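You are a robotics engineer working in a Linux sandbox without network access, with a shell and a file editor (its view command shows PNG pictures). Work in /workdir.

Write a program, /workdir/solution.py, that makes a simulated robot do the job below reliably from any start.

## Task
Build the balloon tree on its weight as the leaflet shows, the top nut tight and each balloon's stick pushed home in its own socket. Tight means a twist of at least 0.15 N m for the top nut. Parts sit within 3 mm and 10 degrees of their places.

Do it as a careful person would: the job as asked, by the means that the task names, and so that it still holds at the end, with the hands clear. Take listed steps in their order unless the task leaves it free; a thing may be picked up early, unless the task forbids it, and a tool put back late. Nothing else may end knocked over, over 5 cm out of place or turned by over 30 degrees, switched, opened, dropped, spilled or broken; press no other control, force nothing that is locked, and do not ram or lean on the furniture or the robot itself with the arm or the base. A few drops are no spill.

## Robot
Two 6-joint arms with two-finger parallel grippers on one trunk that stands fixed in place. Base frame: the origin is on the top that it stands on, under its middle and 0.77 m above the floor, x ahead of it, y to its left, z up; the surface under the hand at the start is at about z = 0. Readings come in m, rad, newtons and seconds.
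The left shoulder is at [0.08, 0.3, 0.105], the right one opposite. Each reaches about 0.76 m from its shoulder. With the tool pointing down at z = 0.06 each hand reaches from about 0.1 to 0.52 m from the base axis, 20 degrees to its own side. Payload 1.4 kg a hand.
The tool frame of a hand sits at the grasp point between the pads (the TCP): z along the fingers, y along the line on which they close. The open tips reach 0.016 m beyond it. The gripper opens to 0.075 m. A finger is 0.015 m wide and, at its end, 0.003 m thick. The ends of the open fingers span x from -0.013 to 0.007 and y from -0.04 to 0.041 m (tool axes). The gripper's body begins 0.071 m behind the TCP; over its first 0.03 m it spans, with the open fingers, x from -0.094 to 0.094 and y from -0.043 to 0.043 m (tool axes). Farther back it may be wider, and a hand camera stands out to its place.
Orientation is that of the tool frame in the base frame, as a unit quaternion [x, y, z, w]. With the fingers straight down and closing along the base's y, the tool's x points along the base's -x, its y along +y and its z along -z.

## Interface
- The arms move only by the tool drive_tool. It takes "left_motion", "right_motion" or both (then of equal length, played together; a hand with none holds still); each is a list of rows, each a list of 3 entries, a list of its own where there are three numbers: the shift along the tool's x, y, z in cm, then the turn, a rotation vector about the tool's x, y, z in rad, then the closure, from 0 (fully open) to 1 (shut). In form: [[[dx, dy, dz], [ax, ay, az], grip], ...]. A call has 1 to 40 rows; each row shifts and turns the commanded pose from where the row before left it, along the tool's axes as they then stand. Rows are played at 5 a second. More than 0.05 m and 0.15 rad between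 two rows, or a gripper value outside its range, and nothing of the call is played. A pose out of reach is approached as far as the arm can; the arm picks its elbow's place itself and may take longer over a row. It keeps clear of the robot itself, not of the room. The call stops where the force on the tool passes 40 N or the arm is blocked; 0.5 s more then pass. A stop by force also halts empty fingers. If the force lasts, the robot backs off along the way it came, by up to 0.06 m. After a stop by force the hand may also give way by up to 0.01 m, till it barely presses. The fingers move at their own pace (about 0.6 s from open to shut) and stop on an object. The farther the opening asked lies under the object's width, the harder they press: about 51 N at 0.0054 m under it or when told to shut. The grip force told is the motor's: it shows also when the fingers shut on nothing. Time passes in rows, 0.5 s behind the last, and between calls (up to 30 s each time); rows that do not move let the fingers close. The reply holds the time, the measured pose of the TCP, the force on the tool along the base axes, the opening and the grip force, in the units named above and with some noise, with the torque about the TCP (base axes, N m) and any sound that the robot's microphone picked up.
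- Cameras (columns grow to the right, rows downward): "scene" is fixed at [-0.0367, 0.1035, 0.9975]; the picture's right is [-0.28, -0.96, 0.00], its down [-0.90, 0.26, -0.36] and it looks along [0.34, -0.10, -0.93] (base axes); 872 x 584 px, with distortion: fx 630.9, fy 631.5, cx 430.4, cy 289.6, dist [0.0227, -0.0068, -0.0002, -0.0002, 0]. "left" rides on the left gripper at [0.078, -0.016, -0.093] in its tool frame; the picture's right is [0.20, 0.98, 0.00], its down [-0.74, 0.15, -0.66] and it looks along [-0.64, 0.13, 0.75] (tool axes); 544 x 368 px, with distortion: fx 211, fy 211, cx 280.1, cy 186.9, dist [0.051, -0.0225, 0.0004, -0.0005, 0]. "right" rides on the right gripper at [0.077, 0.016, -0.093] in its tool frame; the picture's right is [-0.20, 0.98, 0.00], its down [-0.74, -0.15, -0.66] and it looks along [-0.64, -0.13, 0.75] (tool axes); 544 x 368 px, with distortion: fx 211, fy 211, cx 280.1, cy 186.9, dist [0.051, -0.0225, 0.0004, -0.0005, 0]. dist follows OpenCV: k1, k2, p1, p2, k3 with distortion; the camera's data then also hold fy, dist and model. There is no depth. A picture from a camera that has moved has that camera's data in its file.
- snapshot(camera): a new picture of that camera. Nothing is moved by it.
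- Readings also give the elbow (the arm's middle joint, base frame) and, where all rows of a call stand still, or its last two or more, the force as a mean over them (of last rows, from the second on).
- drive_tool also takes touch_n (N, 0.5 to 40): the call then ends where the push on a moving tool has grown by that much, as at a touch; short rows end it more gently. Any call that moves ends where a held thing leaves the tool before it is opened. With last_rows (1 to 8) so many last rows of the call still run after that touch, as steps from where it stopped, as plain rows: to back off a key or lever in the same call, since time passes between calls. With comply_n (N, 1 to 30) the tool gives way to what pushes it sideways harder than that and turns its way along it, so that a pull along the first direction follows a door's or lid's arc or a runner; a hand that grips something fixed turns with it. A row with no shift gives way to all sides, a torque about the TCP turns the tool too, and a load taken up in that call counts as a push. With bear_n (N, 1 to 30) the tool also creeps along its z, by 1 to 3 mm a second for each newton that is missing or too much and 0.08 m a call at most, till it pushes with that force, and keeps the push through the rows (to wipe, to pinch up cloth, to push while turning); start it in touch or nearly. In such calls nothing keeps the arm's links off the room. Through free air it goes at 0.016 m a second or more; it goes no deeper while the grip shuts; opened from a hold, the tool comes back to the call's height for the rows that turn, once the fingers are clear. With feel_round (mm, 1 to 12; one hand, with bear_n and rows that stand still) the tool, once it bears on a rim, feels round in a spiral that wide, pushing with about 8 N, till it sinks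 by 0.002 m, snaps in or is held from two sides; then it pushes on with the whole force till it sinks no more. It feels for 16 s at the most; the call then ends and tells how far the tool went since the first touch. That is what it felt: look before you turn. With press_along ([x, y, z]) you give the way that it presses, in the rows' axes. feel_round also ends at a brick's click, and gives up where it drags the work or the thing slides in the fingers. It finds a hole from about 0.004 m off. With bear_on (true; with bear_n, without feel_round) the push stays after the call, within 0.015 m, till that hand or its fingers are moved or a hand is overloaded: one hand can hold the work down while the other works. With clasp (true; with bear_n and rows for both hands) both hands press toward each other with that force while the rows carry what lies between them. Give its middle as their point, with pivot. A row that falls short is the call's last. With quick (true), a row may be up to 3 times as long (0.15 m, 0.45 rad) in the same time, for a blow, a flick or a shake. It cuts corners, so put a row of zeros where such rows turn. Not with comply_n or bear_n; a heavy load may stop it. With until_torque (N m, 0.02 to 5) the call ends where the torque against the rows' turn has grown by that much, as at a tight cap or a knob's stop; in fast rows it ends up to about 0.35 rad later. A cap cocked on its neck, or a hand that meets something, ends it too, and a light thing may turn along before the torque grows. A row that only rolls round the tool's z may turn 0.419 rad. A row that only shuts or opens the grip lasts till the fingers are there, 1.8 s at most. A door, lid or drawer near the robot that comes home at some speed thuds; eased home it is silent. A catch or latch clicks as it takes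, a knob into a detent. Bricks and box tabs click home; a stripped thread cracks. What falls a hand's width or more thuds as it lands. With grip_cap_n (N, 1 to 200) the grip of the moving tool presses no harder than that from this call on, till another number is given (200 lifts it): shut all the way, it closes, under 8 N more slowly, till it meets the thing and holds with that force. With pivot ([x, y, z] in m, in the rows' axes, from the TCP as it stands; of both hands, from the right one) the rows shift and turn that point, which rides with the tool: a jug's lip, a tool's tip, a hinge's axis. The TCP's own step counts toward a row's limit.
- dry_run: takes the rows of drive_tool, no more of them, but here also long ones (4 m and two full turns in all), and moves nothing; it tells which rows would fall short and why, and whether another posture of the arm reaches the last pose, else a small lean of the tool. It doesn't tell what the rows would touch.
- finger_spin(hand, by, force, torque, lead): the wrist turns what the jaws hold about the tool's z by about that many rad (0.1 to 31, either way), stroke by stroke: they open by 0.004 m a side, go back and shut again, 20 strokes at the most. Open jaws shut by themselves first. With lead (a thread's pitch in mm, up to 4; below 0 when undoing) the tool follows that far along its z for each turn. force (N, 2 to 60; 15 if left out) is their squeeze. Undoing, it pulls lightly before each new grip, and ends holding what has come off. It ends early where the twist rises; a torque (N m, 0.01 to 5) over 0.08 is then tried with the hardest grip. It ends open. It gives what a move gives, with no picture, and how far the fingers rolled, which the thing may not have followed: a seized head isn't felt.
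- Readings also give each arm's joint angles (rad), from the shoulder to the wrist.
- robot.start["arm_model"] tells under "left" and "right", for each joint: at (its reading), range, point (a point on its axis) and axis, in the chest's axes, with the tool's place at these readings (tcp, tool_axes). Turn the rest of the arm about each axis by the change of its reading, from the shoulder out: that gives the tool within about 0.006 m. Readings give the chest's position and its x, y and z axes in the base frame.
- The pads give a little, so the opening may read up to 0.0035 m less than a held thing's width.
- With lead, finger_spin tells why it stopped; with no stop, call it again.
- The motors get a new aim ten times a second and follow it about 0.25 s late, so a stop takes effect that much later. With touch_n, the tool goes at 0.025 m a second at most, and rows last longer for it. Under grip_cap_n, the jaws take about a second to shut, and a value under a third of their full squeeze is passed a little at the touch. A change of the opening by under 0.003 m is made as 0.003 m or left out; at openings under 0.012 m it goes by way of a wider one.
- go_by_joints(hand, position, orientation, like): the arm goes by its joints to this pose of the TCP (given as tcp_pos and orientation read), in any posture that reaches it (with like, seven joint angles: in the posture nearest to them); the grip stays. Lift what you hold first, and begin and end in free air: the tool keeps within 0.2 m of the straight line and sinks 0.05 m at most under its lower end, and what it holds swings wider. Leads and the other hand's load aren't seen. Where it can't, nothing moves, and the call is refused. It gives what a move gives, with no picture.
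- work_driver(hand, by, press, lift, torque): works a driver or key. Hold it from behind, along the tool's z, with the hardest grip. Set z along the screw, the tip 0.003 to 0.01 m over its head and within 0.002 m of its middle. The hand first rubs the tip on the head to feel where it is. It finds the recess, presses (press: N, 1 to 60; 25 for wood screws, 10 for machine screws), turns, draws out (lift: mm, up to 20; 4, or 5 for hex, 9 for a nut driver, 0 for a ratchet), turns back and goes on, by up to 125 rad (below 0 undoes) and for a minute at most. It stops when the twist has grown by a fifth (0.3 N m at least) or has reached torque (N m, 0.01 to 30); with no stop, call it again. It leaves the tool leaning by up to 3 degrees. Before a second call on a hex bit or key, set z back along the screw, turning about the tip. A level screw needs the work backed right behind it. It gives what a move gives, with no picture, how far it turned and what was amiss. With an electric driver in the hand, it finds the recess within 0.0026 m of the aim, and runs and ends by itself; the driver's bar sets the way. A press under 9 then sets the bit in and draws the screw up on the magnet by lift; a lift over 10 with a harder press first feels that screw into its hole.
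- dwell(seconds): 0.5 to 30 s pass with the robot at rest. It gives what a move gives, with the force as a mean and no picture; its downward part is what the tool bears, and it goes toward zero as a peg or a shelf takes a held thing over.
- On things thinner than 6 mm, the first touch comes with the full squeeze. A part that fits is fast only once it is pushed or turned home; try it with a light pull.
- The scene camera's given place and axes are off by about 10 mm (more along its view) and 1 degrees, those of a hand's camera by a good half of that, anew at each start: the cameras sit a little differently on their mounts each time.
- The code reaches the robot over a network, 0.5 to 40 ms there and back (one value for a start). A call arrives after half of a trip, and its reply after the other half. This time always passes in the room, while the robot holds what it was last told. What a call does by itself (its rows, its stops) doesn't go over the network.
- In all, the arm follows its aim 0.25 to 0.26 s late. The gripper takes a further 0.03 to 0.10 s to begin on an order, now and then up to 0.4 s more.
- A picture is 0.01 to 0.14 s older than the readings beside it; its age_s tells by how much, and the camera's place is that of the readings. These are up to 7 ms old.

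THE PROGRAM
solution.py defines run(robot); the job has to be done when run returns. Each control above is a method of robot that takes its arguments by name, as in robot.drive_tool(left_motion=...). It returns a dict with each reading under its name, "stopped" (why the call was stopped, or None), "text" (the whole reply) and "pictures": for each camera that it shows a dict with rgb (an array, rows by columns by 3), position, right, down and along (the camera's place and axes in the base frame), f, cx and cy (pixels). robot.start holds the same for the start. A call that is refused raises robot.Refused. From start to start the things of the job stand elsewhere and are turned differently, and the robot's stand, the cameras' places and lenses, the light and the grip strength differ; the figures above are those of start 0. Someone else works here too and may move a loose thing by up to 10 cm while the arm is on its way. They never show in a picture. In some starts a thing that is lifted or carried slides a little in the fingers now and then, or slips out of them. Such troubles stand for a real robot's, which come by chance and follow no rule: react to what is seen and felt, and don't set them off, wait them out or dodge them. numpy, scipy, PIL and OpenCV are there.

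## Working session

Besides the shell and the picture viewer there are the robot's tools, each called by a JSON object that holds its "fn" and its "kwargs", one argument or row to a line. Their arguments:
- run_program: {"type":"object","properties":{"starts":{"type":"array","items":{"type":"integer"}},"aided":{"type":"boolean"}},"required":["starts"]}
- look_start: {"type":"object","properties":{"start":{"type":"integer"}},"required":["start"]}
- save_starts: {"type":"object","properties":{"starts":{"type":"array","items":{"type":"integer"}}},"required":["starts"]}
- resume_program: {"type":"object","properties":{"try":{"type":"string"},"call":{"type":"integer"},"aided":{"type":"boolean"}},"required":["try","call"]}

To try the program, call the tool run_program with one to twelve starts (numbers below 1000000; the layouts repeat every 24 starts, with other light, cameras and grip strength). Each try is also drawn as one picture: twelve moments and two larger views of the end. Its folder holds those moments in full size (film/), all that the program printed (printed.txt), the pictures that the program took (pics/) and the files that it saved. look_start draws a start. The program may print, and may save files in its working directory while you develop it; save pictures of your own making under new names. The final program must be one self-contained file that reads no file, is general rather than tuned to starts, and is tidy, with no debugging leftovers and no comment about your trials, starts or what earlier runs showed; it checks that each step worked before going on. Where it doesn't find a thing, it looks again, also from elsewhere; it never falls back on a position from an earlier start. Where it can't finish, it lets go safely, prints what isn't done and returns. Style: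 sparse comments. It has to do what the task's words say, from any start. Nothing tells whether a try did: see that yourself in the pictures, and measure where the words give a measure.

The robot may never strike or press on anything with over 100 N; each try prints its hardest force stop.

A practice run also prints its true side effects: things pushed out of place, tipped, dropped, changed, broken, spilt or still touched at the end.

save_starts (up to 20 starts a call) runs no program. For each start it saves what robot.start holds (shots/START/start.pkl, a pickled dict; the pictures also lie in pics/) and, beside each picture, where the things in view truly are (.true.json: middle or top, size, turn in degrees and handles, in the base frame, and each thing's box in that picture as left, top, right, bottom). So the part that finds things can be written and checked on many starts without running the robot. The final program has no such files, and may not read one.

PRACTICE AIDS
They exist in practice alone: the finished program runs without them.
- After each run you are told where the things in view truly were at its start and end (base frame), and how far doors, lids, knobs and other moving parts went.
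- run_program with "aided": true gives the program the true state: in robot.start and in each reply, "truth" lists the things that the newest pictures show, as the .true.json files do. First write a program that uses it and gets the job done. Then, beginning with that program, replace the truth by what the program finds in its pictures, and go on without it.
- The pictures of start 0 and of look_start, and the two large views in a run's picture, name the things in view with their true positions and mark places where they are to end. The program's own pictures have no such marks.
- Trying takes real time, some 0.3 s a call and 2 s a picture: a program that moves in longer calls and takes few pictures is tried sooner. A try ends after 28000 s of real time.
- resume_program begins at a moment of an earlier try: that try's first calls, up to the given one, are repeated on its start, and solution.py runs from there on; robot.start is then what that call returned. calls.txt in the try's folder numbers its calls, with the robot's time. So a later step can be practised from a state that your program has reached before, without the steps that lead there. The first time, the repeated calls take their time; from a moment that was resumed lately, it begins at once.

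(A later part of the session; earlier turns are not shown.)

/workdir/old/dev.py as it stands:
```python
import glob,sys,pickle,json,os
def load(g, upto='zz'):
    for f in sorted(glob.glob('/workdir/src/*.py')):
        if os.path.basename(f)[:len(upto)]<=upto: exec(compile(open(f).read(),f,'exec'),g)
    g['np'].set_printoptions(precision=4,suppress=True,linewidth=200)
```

```bash
cd /workdir && cat src/k_job.py
```

```text
# ---------------------------------------------------------------- handling things

TIP = np.array([0.001, 0, 0.016])
GRIPPED = np.array([0.0015, 0.0005, 0.0015, 0.03, 0.07, 0.04])
SLIDE = np.array([0.001, 0.0003, 0.001, 0.015, 0.04, 0.02])
NUDGED = np.diag(np.square([0.001, 0.001, 0, 0, 0, 0.012]))


def in_hand_doubt(T, sigma):
    """Covariance of a held thing's pose, from spreads along the tool's axes about the TCP."""
    A = adjoint(inv(T))
    return A @ np.diag(np.square(sigma)) @ A.T


def midway_poses(hand, n=7000):
    """Poses that the tool can take up between the arms."""
    spots = RNG.uniform([0.2, -0.32, 0.08], [0.48, 0.32, 0.34], (n, 3))
    tools = pose(attitudes_of_tool(hand, spots.mean(0), n), spots)
    q, within = ik(hand, tools)
    return tools[within & (posture_margin(q) > 0.15)]


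MIDWAY = {hand: midway_poses(hand) for hand in HANDS}


class Handler(Watcher):
    """Takes things, carries them and lets them go."""

    def take_options(self, hand, thing, leeway, extra=()):
        """Rated grasps, each with the pose to take the thing at. A balloon may be taken askew: the closing fingers turn it."""
        room, at, found = self.room(hand, (OTHER[hand], thing), laden=False), self.where(thing), {}
        room.bodies += extra
        for skew in (0, 0.2, -0.2, 0.4, -0.4)[:5 if thing.kind in BALLOONS else 1]:
            candidates = grasps(thing.kind) if skew or not leeway else [grasp.widened(-4 * leeway) for grasp in grasps(thing.kind)]
            options = rated(room, at @ symmetries(thing.kind), candidates, partial(taking, graze=2 * leeway), leeway, skew)
            for grasp, (ease, T) in options.items():
                if ease - abs(skew) > found.get(grasp, [-9])[0] and (not skew or grasp.turned(inv(at) @ T).opens_round(thing.shape)):
                    found[grasp] = ease - abs(skew), T
        return found

    def reach(self, hand, T):
        self.travel(hand, self.room(hand).solve(T)[0])

    def grip(self, hand, thing, grasp, S, cameras, squeeze=200):
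        """From in front of the thing: look, go in and shut the fingers. S is the symmetry under which the grasp is meant."""
        for back in np.arange(0, grasp.approach - 0.01, APPROACH / 2)[::-1]:
            if thing in self.look(cameras, [thing]):
                raise Setback('the %s is not where it was' % thing.kind)
            self.glide(hand, backed(self.where(thing) @ S @ grasp.G, back))
        miss = self.servo(hand, self.where(thing) @ S @ grasp.G, within=0.0012, lever=0.035, tries=2)
        meant = max(symmetries(thing.kind), key=lambda X: np.sum(X * S))
        skew = norm(rlog(meant[:3, :3].T @ S[:3, :3]))
        if miss > 0.007 or not -0.0045 < self.set_gap(hand, 0, grip_cap_n=squeeze) - grasp.width < 0.004 + 0.015 * skew:
            thing.sure = False
            self.set_gap(hand, grasp.opening, grip_cap_n=200)
            self.retreat(hand, grasp.approach - APPROACH / 2)
            raise Setback('the fingers did not shut on the %s' % thing.kind)
        T = inv(self.tool(hand)) @ self.where(thing)
        spot = T @ meant @ grasp.spot
        axis = spot[:3, 2] * [1, 0, 1]
        side = np.sign(spot[1, 1]) * EY if thing.shape.fold and grasp.name in ('body', 'rod', 'faces') else spot[:3, 1]
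        T = pose(frame(axis, np.cross(side, axis)), spot[:3, 3] * [1, 0, 1]) @ inv(spot) @ T
        if thing.kind == 'sleeve' and T[2, 2] > 0:
            T = T @ pose(rx(PI))
        self.world.reset(thing, hand, T, in_hand_doubt(T, GRIPPED) + np.diag([0, 0, 0, 0, 0, (0.6 * skew) ** 2]))

    def take(self, hand, thing, grasp, T, squeeze=200):
        S = inv(self.where(thing)) @ T
        self.shunned[hand].append(T @ grasp.G)
        self.make_room(hand, [tool for tool, _, _ in taking(T, grasp.G, grasp)])
        self.set_free_gap(hand, grasp.opening)
        self.reach(hand, backed(T @ grasp.G, grasp.approach))
        self.grip(hand, thing, grasp, S, [hand], squeeze)
        self.shunned[hand].pop()

    def fetch(self, hand, thing, grasp, T):
        """Pick a part up. A peg is drawn from its hole with a light grip: cocked, it would take the board along."""
        foot = apply(T, [0, 0, thing.shape.corners[:, 2].min()])
        slab = next((slab for slab in (self.block, self.board) if floor_height(foot, [(slab.shape, slab.T)]) > 0), None)
        stuck_in = slab and foot[2] < slab.shape.corners[:, 2].max() - 0.008 and T[2, 2] > 0.95
        self.take(hand, thing, grasp, T, 6 if stuck_in else 200)
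        start = self.tool(hand)
        risen = self.draw_out(hand, apply(inv(start), foot), slab.shape.corners[:, 2].max() - foot[2]) if stuck_in else True
        try:
            if risen:
                self.glide(hand, shifted(start, LIFT * EZ), 0.005)
                self.set_gap(hand, 0, grip_cap_n=200)
                if slab:
                    self.world.loosen(slab, 4 * NUDGED)
                self.check_load(hand, [hand])
        finally:
            weighed_down = self.arms[hand].gap > 0.002 and (self.tool(hand) - start)[2, 3] < LIFT - 0.01
            if not risen or stuck_in and weighed_down and (slab.seen < 20 or slab.agreement < 0.3):
                self.glide(hand, start, 0.004)
                self.release(hand, grasp.opening)
                self.retreat(hand, grasp.approach)
                self.world.loosen(slab, 9 * NUDGED)
                self.shunned[hand].append(start)
                thing.sure = slab.sure = False
                raise Setback('the %s is jammed in the %s' % (thing.kind, slab.kind))

    def draw_out(self, hand, foot, depth):
        """Raise the tool in short steps that keep a point of it upright over a hole; true if it gets above the hole's depth."""
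        start, risen, strain = self.tool(hand), 0, 0.007
        for _ in range(12):
            self.servo(hand, shifted(start, (risen + 0.005) * EZ), foot, EZ, 0, 0.04, 1, 1, strain)
            before, risen = risen, (apply(self.tool(hand), foot) - apply(start, foot))[2]
            if risen > depth - 0.005:
                return True
            strain = min(strain + 0.004 * (risen < before + 0.001), 0.025)
        return False

    def check_load(self, hand, cameras, shots=(), decisive=True):
        """See how the thing lies in the fingers now: as before, slid a little, or in a quite different way."""
        thing = self.held(hand)
        if self.arms[hand].gap > 0.002:
            shots, before, fits = [*shots, *map(self.snap, cameras)], self.world.memo(), []
            for toll, scale, T in self.slips(hand, shots):
                self.world.recall(before)
                if T is None:
                    self.world.loosen(thing, in_hand_doubt(thing.T, scale * SLIDE))
                else:
                    self.world.reset(thing, hand, T, in_hand_doubt(T, scale * GRIPPED))
                lost = self.study(shots, [thing])
                T = self.where(thing)
                worth = thing.agreement + overlap(thing.kind, T, shots) - toll - 9 * (thing in lost)
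                if thing.kind == 'bow':
                    worth += 0.5 * peg_score(T, T[None], shots, self.bodies((*HANDS, thing)))[0]
                fits.append((worth, lost, self.world.memo(), thing.agreement))
                if thing.seen < 25 or thing.agreement > 0.35 and len(shots) < 2:
                    break
            _, lost, memo, thing.agreement = max(fits, key=lambda fit: fit[0])
            self.world.recall(memo)
            self.heed([other for other in lost if other is not thing])
            if thing not in lost or not decisive:
                return
        thing.sure = False
        raise Setback('the %s is not in the fingers as it was' % thing.kind)

    def slips(self, hand, shots):
        """Yields ways in which the held thing may lie: (toll, spread, new pose in the tool's frame or None)."""
        thing, tool, n = self.held(hand), self.tool(hand), 25
        kind, T, others = thing.kind, thing.T, self.bodies((*HANDS, thing))
        toll = 0.04 if kind in BALLOONS else 0.1
        yield 0, 1, None
        if kind == 'bow' and len(shots) > 1:
            yield 0.07, 1, inv(self.tool(hand)) @ fit_peg(self.where(thing), shots, others)
        yield toll, 5, None
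        if len(shots) > 1:
            slid = tool @ pose(ry(np.linspace(-0.55, 0.55, n)), RNG.normal(size=(n, 3)) * [0.003, 0, 0.003]) @ T
            best = max((settle(kind, guess, shots, others, LOOSE / 2) for guess in slid), key=lambda fit: fit[1])[0]
            yield toll, 1, inv(tool) @ best
            for worth, best, _ in [] if kind in BALLOONS else fit_at(kind, apply(tool @ T, heart_of(kind)), shots, others)[:1]:
                if worth > 0.75:
                    yield 0.17, 1, inv(tool) @ best

    def release(self, hand, gap, parent=None):
        self.play(hand, [self.arms[hand].q])
        self.world.attach(self.held(hand), parent, self.stances())
        self.set_gap(hand, gap)

    def retreat(self, hand, distance=APPROACH):
        room, T = self.room(hand), self.tool(hand)
        ends = [backed(T, distance * share) for share in (1, 0.66, 0.4)]
        self.glide(hand, next((end for end in ends if room.solve(end)[1] > 0.02), ends[-1]))

    def holding(self, hand):
        """The grasp that the hand truly has."""
        thing = self.held(hand)
        return Grasp('held', np.eye(4), round(self.arms[hand].gap + 0.001, 4), 0, inv(thing.T)).led_in(thing.shape)

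    def matches(self, thing, giver, firsts, seconds):
        """Yields pairs of rated grasps, the first by the giver, that fit on the thing together, with poses in which both arms reach."""
        turns, room = symmetries(thing.kind), self.room(OTHER[giver])
        pairs = [(a, b, S) for a in firsts for b in seconds for S in turns[::max(len(turns) // 8, 1)]]
        worth = np.array([firsts[a] + seconds[b] for a, b, _ in pairs])
        some = np.argsort(-worth - 1.5 * RNG.random(len(pairs)))[:1000]
        pairs = [(a, b.turned(S)) for a, b, S in (pairs[k] for k in some)]
        apart = hand_room(giver, pairs)
        for k in np.argsort(-worth[some] - 30 * np.minimum(apart, 0.012) - 0.2 * RNG.random(len(some))):
            if apart[k] > 0.004:
                T = MIDWAY[giver] @ inv(pairs[k][0].G)
                T = T[room.solve(T @ pairs[k][1].G)[1] > 0.15]
                if len(T):
                    yield *pairs[k], T

    def meeting(self, thing, giver, first, second, T):
        """The best of these poses of the thing for passing it from the giver's grasp to the other hand's, or None."""
        holds = {giver: first, OTHER[giver]: second}
        rooms = {hand: self.room(hand, (*HANDS, thing), g.opening, False) for hand, g in holds.items()}
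        T, B = T[:250], shape_beads(thing.shape)
        ease = np.min([ease_of(rooms[hand], [(backed(T @ g.G, back), g.opening, 0.015) for back in (0, g.approach)])
                       for hand, g in holds.items()], 0)
        ease[clearance_of(apply(T, B[:, :3]), B[:, 3], rooms[giver].bodies) < 0.025] = -1
        order = np.flatnonzero(ease > 0)
        for k in order[np.argsort(apply(T[order], heart_of(thing.kind)[None])[:, 0, 2] - ease[order])][:12]:
            at, off = ({hand: rooms[hand].solve(backed(T[k] @ g.G, far * g.approach))[0] for hand, g in holds.items()} for far in (0, 1))
            if min(rooms[hand].apart(mine[hand], rooms[OTHER[hand]], theirs[OTHER[hand]])
                   for hand in HANDS for mine, theirs in ((at, at), (at, off), (off, at))) > 0.03:
                return T[k]
        return None

    def hand_over(self, giver, grasp, T):
        thing, taker, hold = self.held(giver), OTHER[giver], self.holding(giver)
        self.make_room(giver, [T @ hold.G])
        self.reach(giver, T @ hold.G)
        self.check_load(giver, [giver], decisive=False)
        self.set_free_gap(taker, grasp.opening)
        self.reach(taker, backed(self.where(thing) @ grasp.G, grasp.approach))
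        self.check_load(giver, HANDS)
        self.grip(taker, thing, grasp, np.eye(4), HANDS)
        self.set_gap(giver, hold.opening)
        self.retreat(giver, hold.approach)
        self.check_load(taker, HANDS)

    def set_down(self, hand, keep_off=()):
        """Lay what the hand holds on a free part of the table, as low as it goes."""
        thing, hold, n = self.held(hand), self.holding(hand), 3000
        room, away = self.room(hand, (OTHER[hand],)), hold.approach + 0.015
        spots = RNG.uniform([0.12, 0, 0], [0.48, 0.52, 0], (n, 3)) * [1, 1 if hand == 'left' else -1, 1]
        tools = pose(attitudes_of_tool(hand, [0.35, 0.3 if hand == 'left' else -0.3, 0], n), spots)
        B = np.vstack([room.beads, tool_beads(hand, hold.opening)])
        tools[:, 2, 3] = 0.002 - (apply(tools, B[:, :3])[..., 2] - B[:, 3]).min(1)
        tools = tools[np.all([room.solve(T)[1] > 0.1 for T in (tools, shifted(tools, LIFT * EZ), backed(tools, away))], 0)]
        heights = apply(tools @ thing.T, heart_of(thing.kind)[None])[:, 0, 2]
        for T in tools[np.argsort(heights)]:
            P = apply(T @ thing.T, shape_beads(thing.shape)[:, :3])
            above = room.solve(shifted(np.array([T, backed(T, away)]), 0.02 * EZ))[0]
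            if clearance_of(P, 0, room.bodies + list(keep_off), False) > 0.035 and room.clearance(above).min() > 0.02:
                self.make_room(hand, [T])
                self.reach(hand, shifted(T, LIFT * EZ))
                self.glide(hand, T, 0.004)
                self.release(hand, hold.opening)
                self.retreat(hand, away)
                thing.sure = False
                return
        raise Setback('there is no room to lay the %s down' % thing.kind)

    def brace_poses(self, hand, point, keep_off):
        """Poses, in the weight's frame, in which the shut fingertips stand on its deck; best first."""
        n, W = 12000, self.weight.T
        R = attitudes_of_tool(hand, W[:3, 3], n)
        R = R[R[:, 2, 2] < -0.5]
        spots = apply(W, np.c_[RNG.uniform(-1, 1, (len(R), 2)) * [0.056, 0.061], np.full(len(R), DECK)])
        tools = pose(R, spots - R @ TIP)[norm(spots - W[:3, 3]) > 0.055]
        room = self.room(hand, (OTHER[hand],), gap=0)
        room.bodies += keep_off
        ease = ease_of(room, [(shifted(tools, 0.012 * EZ), 0, 0.006), (shifted(backed(tools, 0.03), 0.012 * EZ), 0, 0.01)])
        x, y, z = apply(inv(tools @ self.world.mount[hand]), point[None])[:, 0].T
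        worth = ease + 0.1 * ((np.abs(x) < z) & (y > -0.75 * z) & (y < 0.2 * z)) - 0.4 * tools[:, 2, 2]
        order = np.flatnonzero(ease > 0)
        return inv(W) @ tools[order[np.argsort(-worth[order])]]

    def brace(self, hand, G, force):
        """Hold the weight down with the fingertips."""
        self.set_free_gap(hand, 0.003)
        self.reach(hand, shifted(backed(self.weight.T @ G, 0.03), 0.012 * EZ))
        self.look([hand])
        self.glide(hand, shifted(self.weight.T @ G, 0.012 * EZ))
        self.glide(hand, self.weight.T @ G, 0.003)
        self.lean(hand, -force * EZ)

    def lean(self, hand, force):
        """Build up a force at the tool, from where it stands."""
        arm = self.arms[hand]
        effort = force @ jacobian(hand, self.posture(hand))[:3]
        goal = arm.q + effort * (1 / STIFFNESS + np.r_[0, FLEX])
        return self.play(hand, np.linspace(arm.aim, goal, 2 + int(np.abs(goal - arm.aim).max() / 0.03))[1:])
```

```bash
cd /workdir && cat src/m_build.py
```

```text
# ---------------------------------------------------------------- building the tree

SEATED_ON = np.diag(np.square([0.0005, 0.0005, 0.002, 0.02, 0.02, 0.05]))
STROKE = 1.7
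PATIENCE = 50


class Builder(Planner):

    def __init__(self, robot):
        super().__init__(robot)
        self.stood = self.tight = self.done = False
        self.handovers = 0

    def stand_weight(self):
        """Drag the weight by its rod to where the tree can be built."""
        weight, goal = self.weight, self.best_stand()
        parts = [(thing.shape, thing.T) for thing in self.tree() if thing is not weight]
        free = [g for g in grasps('weight') for B in [tool_beads('left', g.opening)]
                if clearance_of(apply(g.G, B[:, :3]), B[:, 3], parts) > 0.003]
        for _ in range(5):
            W, options = weight.T, []
            if not free or not differ('weight', W, goal, 0.008, 0.07):
                break
            for share in (1, 0.8, 0.6, 0.45, 0.3):
                way = [blend(W, goal, s) for s in np.linspace(0, share, 6)]

                def dragging(T, G, grasp):
                    return taking(T, G, grasp)[:-1] + [(at @ G, grasp.opening, 0.008) for at in way[1:]] + [
                        (backed(way[-1] @ G, grasp.approach - 0.015), grasp.opening, 0.008)]

                options = [(ease - 3 * grasp.spot[2, 3], hand, grasp) for hand in HANDS for grasp, ease in eases(rated(
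                    self.room(hand, (OTHER[hand], weight)), W[None], free, dragging)).items()]
                if options:
                    break
            if not options:
                break
            _, hand, grasp = max(options, key=lambda option: option[0])
            self.make_room(hand, [at @ grasp.G for at in way])
            self.take(hand, weight, grasp, W)
            try:
                self.glide(hand, way[-1] @ inv(weight.T), 0.004, force=4 * EZ, about=weight.T)
            finally:
                self.release(hand, grasp.opening)
                T = pose(rz(heading(weight.T[:3, 0])), apply(weight.T, grasp.spot[:3, 3]) * [1, 1, 0])
                self.world.reset(weight, None, T, np.diag(np.square([0.005, 0.005, 0, 0, 0, 0.06])))
            self.retreat(hand, grasp.approach)
            self.look([hand, 'scene'])
        self.stood = True

    def offset(self, thing, place, S, aside=np.zeros(3)):
        """How far the thing's lower end lies beside its way in, and how far above its seat."""
        D = inv(self.site(place) @ S) @ self.where(thing)
        bottom = thing.shape.corners[:, 2].min()
        return norm((apply(D, [0, 0, bottom]) - aside)[:2]), D[2, 3]

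    def measure(self, hand, place, S, afresh):
        """See the held thing over its place from two sides; gives the cameras that go on watching."""
        thing, other, room = self.held(hand), OTHER[hand], self.room(hand)
        seat, grasp, stubby = self.site(place) @ S, self.holding(hand), thing.kind == 'bow'
        keep_off = [(thing.shape, seat)] + [body for tool, _, _ in place.putting(seat, grasp.G, grasp) for body in arm_bodies(
            room.stand @ links(hand, room.solve(tool)[0]), grasp.opening)]
        point = apply(raised(seat, place.depth + HOVER / 2 + stubby * PEG / 2), [0, 0, thing.shape.corners[:, 2].min()])
        shots = []
        for _ in range(2 + afresh):
            if self.observe(other, point, [shot.C[:3, 3] for shot in shots], keep_off, axis=seat[:3, 2], level=stubby):
                shots.append(self.snap(other))
        self.world.loosen(self.weight, NUDGED)
        self.check_load(hand, [hand], shots)
        return HANDS if shots else [hand]

    def line_up(self, hand, place, S, cameras):
        """Bring the thing to just over its place."""
        thing = self.held(hand)
        tip = [0, 0, thing.shape.corners[:, 2].min()]
        for attempt, up in enumerate((0.004, 0.003, 0.003)):
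            goal = raised(self.site(place) @ S, place.depth + up)
            if attempt == 0:
                self.glide(hand, goal @ inv(thing.T), 0.004)
            self.servo(hand, goal @ inv(thing.T), apply(thing.T, tip), goal[:3, 2], 0.0007, 0.016, 5)
            if thing in self.look(cameras, [thing]):
                raise Setback('the %s is not in the fingers as it was' % thing.kind)
            if self.offset(thing, place, S)[0] < 0.0007:
                break

    def feel_in(self, hand, place, S, mouth):
        """Enter a mouth in short steps. Where they meet its rim, the thing is lifted off and aimed anew, in a widening spiral."""
        thing, seat = self.held(hand), self.site(place) @ S
        tip, aside, misses, rise, before = apply(thing.T, [0, 0, thing.shape.corners[:, 2].min()]), np.zeros(3), 0, 0, 0
        for step in range(22):
            beside, height = self.offset(thing, place, S, aside)
            if beside > 0.005 or height < max(mouth - 0.006, place.rest + 0.0012):
                return beside < 0.005
            aimed, stalled = beside < 0.0008 + 0.00004 * step, rise < 0 and before - 0.001 < height < mouth + 0.002
            misses += stalled and aimed
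            aside = rz(2.4 * misses) @ EX * 0.0005 * np.sqrt(max(misses - 1, 0))
            if stalled and (not aimed or misses % 3 == 0):
                rise = 0.002
            else:
                rise = -0.003 if aimed or height < mouth + 0.0005 else 0
            self.servo(hand, seat @ pose(None, aside + EZ * (height + rise)) @ inv(thing.T), tip, seat[:3, 2], 0, 0.016, 1, 1)
            before = height
        return False

    def sink(self, hand, place, S, up, jiggles):
        """Lower the thing along its way to so far above its seat, jiggling it if it catches."""
        thing, seat = self.held(hand), self.site(place) @ S
        self.glide(hand, raised(seat, up - 0.001) @ inv(thing.T), 0.002 if up > place.depth - 0.02 else 0.005)
        for reach in (0.001, 0.0016, 0.0022)[:jiggles]:
            height = self.offset(thing, place, S)[1]
            if height < up + 0.003:
                break
            a = np.arange(1, 21) * PI / 5
            shifts = np.c_[np.cos(a), np.sin(a), 0 * a] * (reach * np.minimum(np.minimum(a, a[-1] - a) / 1.5, 1))[:, None]
            path = raised(seat, height - 0.006) @ pose(rz(30 * reach * np.sin(0.75 * a)), shifts) @ inv(thing.T)
            self.follow(hand, self.room(hand).solve(path)[0])
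            self.glide(hand, raised(seat, max(up - 0.001, height - 0.012)) @ inv(thing.T), 0.002)
        return self.offset(thing, place, S)[1] < up + 0.003

    def slide_home(self, hand, place, S, cameras):
        thing = self.held(hand)
        mouths = (place.depth, place.depth - (ROD_TOP - SHOULDER))[:1 + (thing.kind == 'sleeve')]
        if not all(self.feel_in(hand, place, S, mouth) for mouth in mouths):
            return False
        for up in sorted({max(place.depth - down, place.rest) for down in (0.018, 1)}, reverse=True):
            if not self.sink(hand, place, S, up, 3 if thing.kind in ON_ROD else 1):
                return False
        if place is not TOP_NUT:
            seat = self.site(place) @ S
            self.glide(hand, raised(seat, -0.002) @ inv(thing.T), force=-4 * seat[:3, 2])
            self.play(hand, [self.arms[hand].q])
        self.world.loosen(self.weight, NUDGED)
        self.check_load(hand, cameras)
        beside, height = self.offset(thing, place, S)
        return beside < 0.003 and -0.004 < height - place.rest < {'bow': 0.004, **dict.fromkeys(BALLOONS, 0.0025)}.get(thing.kind, 0.0022)

    def put(self, hand, place):
        thing, grasp = self.held(hand), self.holding(hand)
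        T = self.put_options(hand, place, [grasp], leeway=0.003)[grasp][1]
        S, tools = inv(self.site(place)) @ T, [stage[0] for stage in place.putting(T, grasp.G, grasp)]
        self.make_room(hand, tools)
        self.reach(hand, tools[2])
        for attempt in range(3):
            cameras = self.measure(hand, place, S, attempt > 0)
            before, grasp = grasp, self.holding(hand)
            turned = norm(rlog((before.G @ thing.T)[:3, :3]))
            if turned > 0.3 or not self.put_options(hand, place, [grasp], leeway=0.005):
                raise Setback('the %s has slid in the fingers' % thing.kind)
            seated = False
            try:
                self.line_up(hand, place, S, cameras)
                seated = self.slide_home(hand, place, S, cameras)
            finally:
                if not seated:
                    self.glide(hand, raised(self.site(place) @ S, place.depth + HOVER) @ inv(thing.T), 0.004)
                    self.world.loosen(self.weight, 4 * NUDGED)
            if seated:
                break
        else:
            self.shunned[hand].append(tools[0])
            thing.sure = False
            raise Setback('the %s does not go in' % place.name)
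        seat = inv(self.weight.T) @ raised(self.site(place) @ (S if thing.kind in SUNK else np.eye(4)), place.rest)
        self.release(hand, grasp.width + 0.008)
        self.world.reset(thing, self.weight, seat, SEATED_ON)
        self.placed[place] = thing
        self.retreat(hand, 0.03)
        self.world.loosen(self.weight, NUDGED)
        self.look(cameras, [thing])

    def turn_nut(self, hand, tilt, roll):
        """Roll the hand about the nut; gives the twist that the wrist reads at the end."""
        here = over_nut(hand, self.weight.T, np.zeros(1), tilt)[0]
        start = heading(here[:3, :3].T @ self.tool(hand)[:3, 0])
        tools = over_nut(hand, self.weight.T, np.linspace(start, roll, int(abs(roll - start) / 0.12) + 2)[1:], tilt)
        reading = self.follow(hand, self.room(hand).solve(tools)[0])
        if reading['stopped'] or norm(self.tool(hand)[:3, 0] - tools[-1, :3, 0]) > 0.4:
            raise Setback('the %s hand was held up at the nut' % hand)
        return reading[hand + '_wrist_torque'][2]

    def tighten(self, hand, idle):
        """Wind the arm up against the nut; true if the nut bears the twist."""
        arm = self.arms[hand]
        self.set_gap(hand, 0, grip_cap_n=40)
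        step, borne = np.linalg.solve(jacobian(hand, self.posture(hand)), [0, 0, 0, 0, 0, -0.02]), []
        for _ in range(16):
            borne.append(self.play(hand, [arm.aim + step])[hand + '_wrist_torque'][2] - idle)
            if len(borne) > 1 and min(borne[-2:]) > 0.24:
                break
        self.play(hand, [arm.q])
        return min(borne[-2:]) > 0.24

    def screwing_stance(self):
        """The hand that turns the nut, its tilt, and where the other one holds the weight down meanwhile."""
        nut, W, rolls = self.placed[TOP_NUT], self.weight.T, np.linspace(-STROKE, STROKE + 0.3, 9)
        rooms = {hand: self.room(hand, (OTHER[hand], nut), 0.04) for hand in HANDS}
        for gap, tilt, hand in product((0.022, 0.012), np.arange(0, 0.16, 0.02), HANDS):
            room, other = rooms[hand], rooms[OTHER[hand]]
            stroke, margin = room.solve(over_nut(hand, W, rolls, tilt))
            if margin.min() > 0.02 and room.clearance(stroke).min() > 0:
                sweep = [body for q in stroke for body in arm_bodies(room.stand @ links(hand, q), 0.04)]
                for G in self.brace_poses(other.hand, self.where(nut)[:3, 3], sweep)[:60]:
                    at = other.solve(W @ G)[0]
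                    if all(min(room.apart(q, other, at), other.apart(at, room, q)) > gap for q in stroke):
                        return hand, tilt, G
        raise Setback('the nut cannot be turned here')

    def screw_nut(self):
        nut, (hand, tilt, G) = self.placed[TOP_NUT], self.screwing_stance()
        other, above = OTHER[hand], shifted(over_nut(hand, self.weight.T, np.zeros(1), tilt + 0.2)[0], 0.035 * EZ)
        self.travel(hand, PARK)
        try:
            self.brace(other, G, 12)
            self.set_free_gap(hand, 0.04)
            self.reach(hand, above)
            self.look([hand])
            self.glide(hand, over_nut(hand, self.weight.T, np.zeros(1), tilt)[0], 0.004)
            self.tight = self.run_nut(hand, tilt)
        finally:
            self.set_gap(hand, 0.04, grip_cap_n=200)
            self.lean(other, np.zeros(3))
            if not self.tight:
                self.shunned[other] += [self.tool(other)] * 2
        self.turn_nut(hand, tilt, 0)
        self.glide(hand, above)
        self.glide(other, shifted(self.tool(other), 0.012 * EZ))
        self.retreat(other, 0.03)
        for thing in self.parts(SOCKETS):
            self.world.loosen(thing, np.diag(np.square([0, 0, 0, 0, 0, 0.06])))
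        self.world.loosen(nut, SEATED_ON)
        self.look(HANDS)
        self.tight &= self.offset(nut, TOP_NUT, np.eye(4))[1] < 0.003
        if not self.tight:
            raise Setback('the nut is not tight')

    def run_nut(self, hand, tilt):
        """Screw the nut down stroke by stroke, with a grip that slips before the thread is overloaded."""
        nut, idle = self.placed[TOP_NUT], [0.1]
        for _ in range(20):
            self.turn_nut(hand, tilt, -STROKE)
            self.servo(hand, over_nut(hand, self.weight.T, np.array([-STROKE]), tilt)[0], within=0.001, tries=2)
            if abs(self.set_gap(hand, 0, grip_cap_n=20) - 0.025) > 0.003:
                raise Setback('the fingers did not shut on the nut')
            for roll in np.linspace(-STROKE, STROKE, 2 if nut.T[2, 3] > TOP_NUT.T[2, 3] + 0.003 else 5)[1:]:
                twist_read = self.turn_nut(hand, tilt, roll)
                if twist_read < np.median(idle) + 0.08:
                    idle.append(twist_read)
                elif self.tighten(hand, np.median(idle)):
                    nut.T = pose(nut.T[:3, :3], TOP_NUT.T[:3, 3])
                    return True
                else:
                    break
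            self.set_gap(hand, 0.04)
            nut.T = shifted(nut.T, -min(0.0006, nut.T[2, 3] - TOP_NUT.T[2, 3]) * EZ)
        return False

    def inspect(self, place):
        """Look closely at a part of the tree; if it isn't in its place, it counts as missing."""
        thing, shots = self.placed[place], []
        for _ in range(2):
            shots += self.close_up(apply(self.where(thing), heart_of(thing.kind)), shots)
        self.world.loosen(self.weight, NUDGED)
        self.world.loosen(thing, np.diag(np.square([0.001, 0.001, 0.003, 0.04, 0.04, 0.3])))
        if thing in self.heed(self.study(shots, [thing])):
            del self.placed[place]
            self.lose(thing)
            raise Setback('the %s is not in its place' % place.name)
        thing.sure = True

    def look_over(self):
        shots = []
        for hand in HANDS:
            if self.observe(hand, apply(self.weight.T, [0, 0, 0.13]), [shot.C[:3, 3] for shot in shots]):
                shots.append(self.snap(hand))
            self.travel(hand, PARK)
        self.heed(self.study(shots + [self.snap('scene')], []))
        self.done = all(thing.sure for thing in self.placed.values())

    def set_aside(self, wanted, part, hand, grasp, T):
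        if not part.sure:
            return self.examine(part)
        self.fetch(hand, part, grasp, T)
        self.set_down(hand, [(WEIGHT_ROOM, pose(None, thing.T[:3, 3] * [1, 1, 0])) for thing in [self.weight, *wanted]])

    def advance(self):
        """Do the next thing that the leaflet asks for."""
        held = [thing for thing in self.parts() if thing.parent in HANDS]
        if not held:
            self.handovers = 0
            self.look(['scene'])
            for slab in (self.block, self.board):
                if not slab.sure:
                    self.locate(slab)
            for place, thing in self.placed.items():
                if not thing.sure:
                    return self.inspect(place)
        if not self.stood and not held:
            return self.stand_weight()
        if TOP_NUT in self.placed and not self.tight:
            return self.screw_nut()
        places = self.open_places()
        if not places:
            return self.look_over()
        things = held or [thing for thing in self.parts({place.kind for place in places}) if thing.parent is None]
        if not things:
            raise Setback('the %s cannot be found' % places[0].name)
        unsure = [thing for thing in things if not thing.sure and not held]
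        if unsure:
            return self.examine(unsure[0])
        plan = self.handovers < 5 and self.choose(places, things, EFFORTS[:2])
        obstacle = not plan and not held and self.in_the_way(places, things)
        if obstacle:
            return self.set_aside(things, *obstacle)
        plan = plan or self.handovers < 5 and self.choose(places, things, EFFORTS[2:])
        awkward = not plan and not held and (self.any_take(things, 0.002) or self.any_take(things, 0.004))
        if awkward:
            return self.set_aside(things, *awkward)
        if not plan:
            things[0].sure = False
            raise Setback('no way was found to bring the %s in' % ' or the '.join(place.name for place in places))
        place, thing, hand, grasp, T, handover = plan
        if not held:
            self.fetch(hand, thing, grasp, T)
        elif handover:
            self.handovers += 1
            self.hand_over(hand, *handover)
        else:
            self.put(hand, place)

    def recover(self):
        """After a setback: unload the arms, and find out how things stand."""
        for hand in HANDS:
            self.relax(hand)
            if self.held(hand) and self.arms[hand].gap < 0.002:
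                self.lose(self.held(hand))
        if self.locate(self.weight):
            self.stood = False
        for hand in HANDS:
            if self.held(hand) and not self.held(hand).sure:
                self.set_down(hand)
        if self.missing() and not any(map(self.held, HANDS)):
            self.take_stock()

    def build(self):
        troubled, patience, placed = False, PATIENCE, 0
        while not self.done and patience > 0:
            try:
                if troubled:
                    self.recover()
                troubled, patience = False, patience - 1
                self.advance()
            except (Setback, self.robot.Refused) as trouble:
                print('Setback:', trouble)
                troubled, patience = True, patience - 3
            if len(self.placed) > placed:
                patience, placed = PATIENCE, len(self.placed)

    def stand_down(self):
        """Lay down what is held, and take the hands away."""
        for hand in HANDS:
            try:
                if self.held(hand):
                    self.set_down(hand)
                self.travel(hand, PARK)
            except (Setback, self.robot.Refused) as trouble:
                print('Setback:', trouble)

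    def undone(self):
        return [place.name for place in PLACES if place not in self.placed] + ['tightening of the nut'] * (not self.tight)
```

```bash
cd /workdir && cat src/h_arms.py
```

```text
# ---------------------------------------------------------------- moving the arms

HOME = np.array([0, -0.12, 1.42, 1.26, PI / 2, 0])
PARK = np.array([-0.8, -0.37, 1.62, 1.26, PI / 2, 0])
FRICTION = np.array([0.48, 0.54, 0.67, 0.1, 0.112, 0.14])
LOAD_FRICTION = np.array([0.12, 0.133, 0.123, 0.07, 0.2, 0.12])
JERK = np.array([0.004, 0.0025, 0.003, 0.0035, 0.0025, 0.003])
STIFFNESS = np.array([80, 80, 80, 10, 10, 10])
WIDE, NARROW = 0.075, 0.014
OTHER = {'left': 'right', 'right': 'left'}


class Setback(Exception):
    """A step didn't go as planned."""


def lag_of(hand, q, effort=0):
    """How far an aim has to be ahead of each joint to move it."""
    return (FRICTION + LOAD_FRICTION * np.abs(effort - gravity_torque(hand, q))) / STIFFNESS


class Arm:
    """One arm's readings, and what it was last told."""

    def __init__(self, hand, reading):
        self.hand, self.grip, self.way, self.adrift = hand, 0.0, np.zeros(6), False
        self.q = read_joints(hand, reading)
        self.note(reading)
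        self.aim = self.q

    def note(self, reading):
        q = read_joints(self.hand, reading)
        self.way = np.clip(self.way + (q - self.q) / np.maximum(BACKLASH, 0.002), -1, 1)
        self.q, self.gap = q, reading[self.hand + '_finger_gap']
        self.force = np.array(reading.get(self.hand + '_mean force', reading[self.hand + '_ft_force']))

    def stance(self):
        return Stance(self.hand, self.q, self.way, self.gap)


def rows_between(hand, aims, grip):
    T = fk(hand, np.array(aims))
    return [[(100 * d[:3]).tolist(), d[3:].tolist(), float(grip)] for d in map(untwist, inv(T[:-1]) @ T[1:])]


def in_rows(hand, start, aims):
    """The aims, with more put between those that are too far apart for a row."""
    out = [start]
    for aim in aims:
        step = untwist(inv(fk(hand, out[-1])) @ fk(hand, aim))
        n = 1.2 * max(norm(step[:3]) / 0.049, norm(step[3:]) / 0.148)
        out += list(np.linspace(out[-1], aim, int(n) + 2)[1:]) if n > 1.2 else [aim]
    return out[1:]


def eased(hand, a, b):
    """Joint aims from a to b, one a row, that start and end slowly."""
    T = fk(hand, np.linspace(a, b, 13))
    D = np.array([untwist(step) for step in inv(T[:-1]) @ T[1:]])
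    rows = 12 * max(norm(D[:, :3]).max() / 0.046, norm(D[:, 3:]).max() / 0.14, np.abs(b - a).max() / 12 / 0.16)
    n = int(np.ceil(rows)) + 2
    speed = np.minimum(np.minimum(np.arange(n) + 1, n - np.arange(n)), 2.0)
    return list(a + np.cumsum(speed)[:, None] / speed.sum() * (b - a))


class Rig:
    """The robot, with the estimate of where it and the things truly are."""

    def __init__(self, robot):
        self.robot, self.world, self.gains = robot, World(robot.start), {}
        self.arms = {hand: Arm(hand, robot.start) for hand in HANDS}
        self.unknown, self.ignored, self.refuted, self.shunned = [], [], [], {hand: [] for hand in HANDS}

    def call(self, name, **arguments):
        reading = getattr(self.robot, name)(**arguments)
        for arm in self.arms.values():
            before = arm.q
            arm.note(reading)
            self.world.wander(arm.hand, norm(arm.q - before))
        return reading

    def stances(self):
        return {hand: arm.stance() for hand, arm in self.arms.items()}

    def posture(self, hand):
        return self.world.true_q(hand, self.arms[hand].stance())

    def tool(self, hand):
        return self.world.stand(hand) @ fk(hand, self.posture(hand))

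    def where(self, thing):
        if thing.parent is None:
            return thing.T
        return (self.where(thing.parent) if isinstance(thing.parent, Thing) else self.tool(thing.parent)) @ thing.T

    def held(self, hand):
        return next((thing for thing in self.world.things if thing.parent == hand), None)

    def bodies(self, but=()):
        """Shapes and poses of all things and both arms, except the ones named."""
        out = [(thing.shape, self.where(thing)) for thing in self.world.things
               if thing not in (*but, *self.ignored) and thing.parent not in but]
        for hand in HANDS:
            if hand not in but:
                out += arm_bodies(self.world.stand(hand) @ links(hand, self.posture(hand)), self.arms[hand].gap)
        return out + self.unknown

    def room(self, hand, but=(), gap=None, laden=True):
        load = self.held(hand) if laden else None
        return Room(hand, self.world, self.bodies((hand, *but)), self.arms[hand].gap if gap is None else gap,
                    load and (load.shape, load.T), self.shunned[hand])

    def snap(self, camera):
        shot = Shot(camera, self.robot.snapshot(camera=camera)['pictures'][camera], self.stances())
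        shot.gain = self.gains.get(camera, shot.gain)
        self.world.aim(shot)
        shot.blank([], afresh=True)
        return shot

    def play(self, hand, aims, **options):
        """Send the joints these aims, one a row."""
        arm = self.arms[hand]
        aims = in_rows(hand, arm.aim, np.clip(aims, Q_LOW + 0.005, Q_HIGH - 0.005))
        for first in range(0, len(aims), 40):
            part = aims[first:first + 40]
            reading = self.call('drive_tool', **{hand + '_motion': rows_between(hand, [arm.aim] + part, arm.grip)}, **options)
            short = 'out of reach' in reading['text']
            arm.aim = arm.q if reading['stopped'] or short else part[-1]
            if short and not reading['stopped']:
                self.relax(hand)
            if short or reading['stopped']:
                break
        return reading

    def relax(self, hand):
        """Take the commanded pose back to where the arm stands."""
        arm = self.arms[hand]
        q, T = arm.q, fk(hand, arm.q)
        try:
            self.call('go_by_joints', hand=hand, position=T[:3, 3].tolist(),
                      orientation=Rotation.from_matrix(T[:3, :3]).as_quat().tolist(), like=np.insert(q, 2, 0).tolist())
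            arm.aim, arm.adrift = q, False
        except self.robot.Refused:
            arm.adrift = True

    def follow(self, hand, path, force=np.zeros(3), **options):
        """Go through true joint angles, one a row; each aim is ahead by what friction and the tool's force take."""
        arm, path = self.arms[hand], np.array(path)
        way, slack, aims = np.zeros(6), arm.way, []
        for q, step in zip(path, np.diff(path, axis=0, prepend=[self.posture(hand)])):
            way, slack = np.clip(way + step / 0.0015, -1, 1), np.clip(slack + step / 0.001, -1, 1)
            effort = force @ jacobian(hand, q)[:3]
            ahead = lag_of(hand, q, effort) * way + effort * (1 / STIFFNESS + np.r_[0, FLEX])
            aims.append(q - Stance(hand, q, slack, 0).terms @ self.world.error[hand] + ahead)
        reading = self.play(hand, aims, **options)
        if not reading['stopped']:
            arm.way = np.where(np.ptp(path, axis=0) > 0.02, slack, arm.way)
        return reading

    def make_room(self, hand, tools):
        """Send the other arm away if it is near where this one is going."""
        other, load = OTHER[hand], self.held(hand)
        room = Room(hand, self.world, [], WIDE, load and (load.shape, load.T))
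        q = room.solve(np.array(tools))[0]
        alone = room.clearance(q)
        room.bodies += self.bodies((hand, None, *(thing for thing in self.world.things if thing.parent != other)))
        if (room.clearance(q) < np.minimum(alone, 0.045) - 1e-4).any():
            route = self.way_to(other, PARK)
            if not route:
                self.travel(hand, PARK)
            self.travel(other, PARK, route)

    def way_to(self, hand, goal, margins=(0.02, 0.02, 0.012)):
        room, start = self.room(hand), self.posture(hand)
        if room.clearance(goal)[0] < -0.004:
            return None
        return next(filter(None, (room.route(start, goal, margin) for margin in margins)), None)

    def travel(self, hand, goal, route=None):
        """Go to a posture by a free way; the other arm makes room if it has to and is free to."""
        other = OTHER[hand]
        route = route or self.way_to(hand, goal)
        if not route:
            self.stow(other)
        route = route or self.way_to(hand, goal, (0.02, 0.012, 0.012, 0.008, 0.008, 0.008))
        if not route:
            raise Setback('no free way for the %s arm' % hand)
        if self.arms[hand].adrift:
            self.relax(hand)
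        path = [q for a, b in zip(route, route[1:]) for q in eased(hand, a, b) + [b]]
        reading = self.follow(hand, path)
        miss = untwist(inv(fk(hand, goal)) @ fk(hand, self.posture(hand)))
        if reading['stopped'] or norm(miss[:3]) > 0.015 or norm(miss[3:]) > 0.08:
            path = np.array(route[:1] + path)
            reached = np.argmin(norm(path - self.posture(hand)))
            self.relax(hand)
            self.follow(hand, path[reached::-1][:6])
            if self.held(hand) and self.arms[hand].gap < 0.002:
                raise Setback('the %s has slipped out of the fingers' % self.held(hand).kind)
            if 'other arm' in reading['text'] and goal is not PARK:
                self.stow(other)
            raise Setback('the %s arm was held up' % hand)

    def stow(self, hand):
        """Park an empty hand, if there is a way."""
        route = not self.held(hand) and norm(self.arms[hand].q - PARK) > 0.2 and self.way_to(hand, PARK)
        if route:
            self.travel(hand, PARK, route)

    def glide(self, hand, goal, step=0.008, about=np.eye(4), **options):
        """Take the tool to a pose; the frame that it turns about, given in its own, goes straight."""
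        start = self.tool(hand)
        change = untwist(inv(start) @ goal)
        n = int(max(norm(change[:3]) / step, norm(change[3:]) / (8 * step))) + 1
        path, margin = self.room(hand).solve(np.array([blend(start @ about, goal @ about, k / n) for k in range(1, n + 1)]) @ inv(about))
        if margin.min() < -0.05:
            raise Setback('the %s arm cannot reach there' % hand)
        return self.follow(hand, path, **options)

    def servo(self, hand, goal, point=np.zeros(3), axis=EZ, within=0.0006, lever=0.02, tries=5, along=0.35, strain=0.007):
        """Bring a point of the tool to where the goal has it. Joints move in jerks, so only those that help are moved."""
        arm = self.arms[hand]
        weigh = np.zeros((6, 6))
        weigh[:3, :3], weigh[3:, 3:] = np.eye(3) - (1 - along) * np.outer(axis, axis), lever * np.eye(3)
        choices = np.array(np.unravel_index(np.arange(1, 64), [2] * 6)).T
        for attempt in range(tries + 1):
            if abs(arm.aim - arm.q)[5] > 0.045:
                self.relax(hand)
            T = self.tool(hand)
            miss = weigh @ np.r_[apply(goal, point) - apply(T, point), rlog(goal[:3, :3] @ T[:3, :3].T)]
            if norm(miss) < within or attempt == tries:
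                return norm(miss)
            J = jacobian(hand, self.posture(hand))
            J[:3] += np.cross(J[3:].T, T[:3, :3] @ point).T
            jerk = JERK * np.hypot(norm(J[:3].T - 0.65 * np.outer(axis @ J[:3], axis)), lever)
            J = weigh @ J
            steps = [np.linalg.solve((J * used).T @ (J * used) + 1e-5 * np.eye(6), (J * used).T @ miss) for used in choices]
            step = min(steps, key=lambda s: norm(miss - J @ s) ** 2 + np.sum(
                (jerk * (s != 0) * np.where(s * arm.way < 0, 1.4, 1)) ** 2))
            way, lag, full = np.sign(step), arm.aim - arm.q, lag_of(hand, arm.q)
            ahead = way * np.where(way * lag > 0.5 * full, np.minimum(way * lag, full + strain), 0.9 * full)
            self.play(hand, [arm.q + np.where(way, step + BACKLASH * (way - arm.way) + ahead, np.clip(lag, -0.6 * full, 0.6 * full))])

    def set_gap(self, hand, gap, **options):
        arm = self.arms[hand]
        letting_go, arm.grip = arm.grip == 1 and gap > 0, float(np.clip(1 - gap / WIDE, 0, 1))
        self.play(hand, [arm.aim], **options)
        if letting_go:
            self.relax(hand)
        return arm.gap

    def back_off(self, hand, fingers, distances):
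        """Take the hand back or up to where these spheres of it are free."""
        room, T = self.room(hand), self.tool(hand)
        tools = np.array([shifted(backed(T, back), up * EZ) for up in (0, 0.02, 0.05) for back in distances])
        q, margin = room.solve(tools)
        free = clearance_of(apply(tools, fingers[:, :3]), fingers[:, 3], room.bodies) > 0.01
        q = q[(margin > 0.05) & free & (room.clearance(q) > 0.01)]
        route = len(q) and self.way_to(hand, q[0])
        self.travel(hand, q[0] if route else PARK, route)

    def set_free_gap(self, hand, gap):
        """Open or narrow the empty fingers, in a posture where they touch nothing by it."""
        before = self.arms[hand].gap
        if abs(before - gap) < 0.002:
            return
        B = np.vstack([tool_beads(hand, between)[:2 * len(FINGER_BEADS)] for between in np.linspace(before, gap, 8)])
        if clearance_of(apply(self.tool(hand), B[:, :3]), B[:, 3], self.room(hand).bodies) < 0.005:
            self.back_off(hand, B, (0.02, 0.04, 0.06, 0))
        if self.set_gap(hand, gap) > gap + 0.005:
            self.set_gap(hand, before)
            self.back_off(hand, B, (0.06, 0.04))
            raise Setback('something is between the %s fingers' % hand)
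```

```bash
cd /workdir && for s in 214 215 220; do echo == $s; grep -n '!!' runs/048_start$s/log.txt | cut -c1-220; done; cat x.py | head -80
```

```text
== 214
203:    !! the fingers did not shut on the nut (in grip) #417 t671
257:  !! the top nut does not go in (in put) #567 t842
== 215
== 220
98:    !! the right arm cannot reach there (in grip) #176 t287
463:  !! the right arm was held up (in take) #780 t1229
527:  !! the teal has slid in the fingers (in put) #882 t1384
"""Dev harness: logging wrappers, checkpoints, resume."""
import dev,pickle,os,sys,glob,traceback,resource,time; from sol import *
import sol
from off import KIND,draw
T0=time.time()
U=np.array([1e3,1e3,1e3,57.3,57.3,57.3])
TROUBLE=[0,5]; WALL=[4800]; LOG=[None]; DEPTH=[0]; PICS=[True]
def say(*a):
    s='  '*DEPTH[0]+' '.join(str(x) for x in a)
    if LOG[0]: LOG[0].write(s+'\n'); LOG[0].flush()
    else: print(s)
dev.print=say
def now(job):
    r=job.robot
    return '#%d t%.0f'%(r.n,next((l[2]['t'] for l in r.log[::-1] if 't' in l[2]),0)) if r is not None and hasattr(r,'log') else ''
def save(job,tag=None):
    r=job.robot
    if r.log and 't' not in r.log[-1][2]: job.call('dwell',seconds=.5)
    job.robot=None; tag=tag or 'ck%04d'%r.n
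    job.rng=RNG.bit_generator.state; pickle.dump((r.n,job),open(tag+'.pkl','wb')); job.robot=r
    if r.log: open('ck.txt','a').write('%s %d %.3f %s\n'%(tag,r.n,r.log[-1][2]['t'],key(r.log[-1][2])))
def key(r): return ','.join('%.3f'%x for h in HANDS for x in r[h+'_tcp_pos'])
def offline(run,tag):
    if isinstance(tag,int): tag='ck%04d'%min((int(f[-8:-4]) for f in glob.glob('/workdir/runs/%s/ck[0-9]*.pkl'%run)),key=lambda n:abs(n-tag))
    return pickle.load(open('/workdir/runs/%s/%s.pkl'%(run,tag),'rb'))[1]
def resumed(robot):
    S=os.getcwd().split('_')[-1]; best=None; k=np.array(key(robot.start).split(','),float)
    for f in sorted(glob.glob('/workdir/runs/*_%s/ck.txt'%S)):
        for l in open(f):
            tag,n,t,kk=l.split(); d=abs(float(t)-robot.start['t'])/100+np.abs(np.array(kk.split(','),float)-k).max()
            if best is None or d<=best[0]: best=d,os.path.dirname(f)+'/'+tag+'.pkl'
    n,job=pickle.load(open(best[1],'rb')); job.robot=dev.Rec(robot,n); RNG.bit_generator.state=job.rng; say('resumed',best); return job
def desc(g):
    z=(inv(g.spot)@g.G)[:3,2]; return '%s/a%d/z%.0f'%(g.name,np.degrees(np.arctan2(z[0],-z[2])),g.spot[2,3]*1e3)
def short(a):
    if isinstance(a,Thing): return a.kind
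    if isinstance(a,Place): return '<%s>'%a.name
    if isinstance(a,Grasp): return desc(a)
    if isinstance(a,np.ndarray): return str((a[:3,3]*1e3).round().astype(int)) if a.shape==(4,4) else str(a.round(3)) if a.size<7 else '..'
    if isinstance(a,(list,tuple)): return '('+' '.join(map(short,a[:7]))+')'
    if isinstance(a,float): return '%.4g'%a
    if isinstance(a,(Shape,Shot)): return '.'
    return str(a)
def true(job,*kinds): return ' | '.join('%s %s y%s t%s'%(KIND[t['name']],[round(c*1e3) for c in t['centre']],t.get('yaw'),t.get('tilt')) for t in job.robot.truth or [] if KIND.get(t['name']) in kinds)
def wrap_method(name,enter=True,after=None):
    cls=next(c for c in Builder.__mro__ if name in vars(c)); f=vars(cls)[name]
    def g(s,*a,**k):
        t0=time.process_time(); head='%s %s'%(name,' '.join(map(short,a)))
        if enter: say(head,now(s))
        DEPTH[0]+=1
        try: r=f(s,*a,**k)
        except Setback as e:
            if not getattr(e,'told',0): e.told=1; say('!! %s (in %s) %s'%(e,name,now(s)))
            raise
        finally: DEPTH[0]-=1
        if after: say(('  -> ' if enter else head+' -> ')+after(s,r,*a),'' if enter else now(s),'cpu%.0f'%(time.process_time()-t0) if time.process_time()-t0>3 else '')
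        return r
    setattr(cls,name,g)
def arm(s,h): a=s.arms[h]; return 'gap%.1f F%s'%(a.gap*1e3,a.force.round().astype(int))
def rel(s,h,place,S): return 'rel%s %s'%((untwist(inv(s.site(place)@S)@s.where(s.held(h)))*U).round(1),arm(s,h))
for n in 'survey stand_weight take hand_over set_down screw_nut recover take_stock tour examine inspect look_over stand_down brace'.split(): wrap_method(n)
wrap_method('put',True,lambda s,r,h,p:'off %s TRUE %s'%((untwist(inv(s.site(p))@s.where(s.placed[p]))*U).round(1),true(s,p.kind,'weight')))
wrap_method('best_stand',False,lambda s,r:'%s yaw %d from %s yaw %d, %s'%(short(r),np.degrees(heading(r[:3,0])),short(s.weight.T),np.degrees(heading(s.weight.T[:3,0])),np.round(max(s.debug[0])[2][::-1],2)))
wrap_method('choose',False,lambda s,r,*a:short(r)+' spin'*s.any_spin+' effort'*(s.tries>20))
wrap_method('locate',False,lambda s,r,b:'%s %s'%(r,short(b.T)))
wrap_method('gather',False,lambda s,r,*a:' '.join('%s%s/t%d/%.2f'%(t.kind,short(t.T),np.degrees(angle(t.T[:3,2],EZ)),t.worth) for t in r)+' missing %s'%s.missing())
wrap_method('line_up',False,lambda s,r,h,p,S,c:rel(s,h,p,S))
wrap_method('sink',False,lambda s,r,h,p,S,up,j:'%s %s'%(r,rel(s,h,p,S)))
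_fi=Builder.feel_in
def feel_in(s,h,p,S,mouth):
    tr=[]; _o=s.offset
    def off(t,p,S,*a):
        D=inv(s.site(p)@S)@s.where(t); b=apply(D,[0,0,t.shape.corners[:,2].min()]); tr.append('%.1f,%.1f,%.1f'%(b[0]*1e3,b[1]*1e3,(D[2,3]-mouth)*1e3)); return _o(t,p,S,*a)
    s.offset=off
    try: r=_fi(s,h,p,S,mouth)
    finally: del s.offset
    say('feel_in',r,' '.join(tr),arm(s,h),now(s)); return r
Builder.feel_in=feel_in
wrap_method('slide_home',False,lambda s,r,h,p,S,c:'%s %s'%(r,rel(s,h,p,S)))
_do=Handler.draw_out
```

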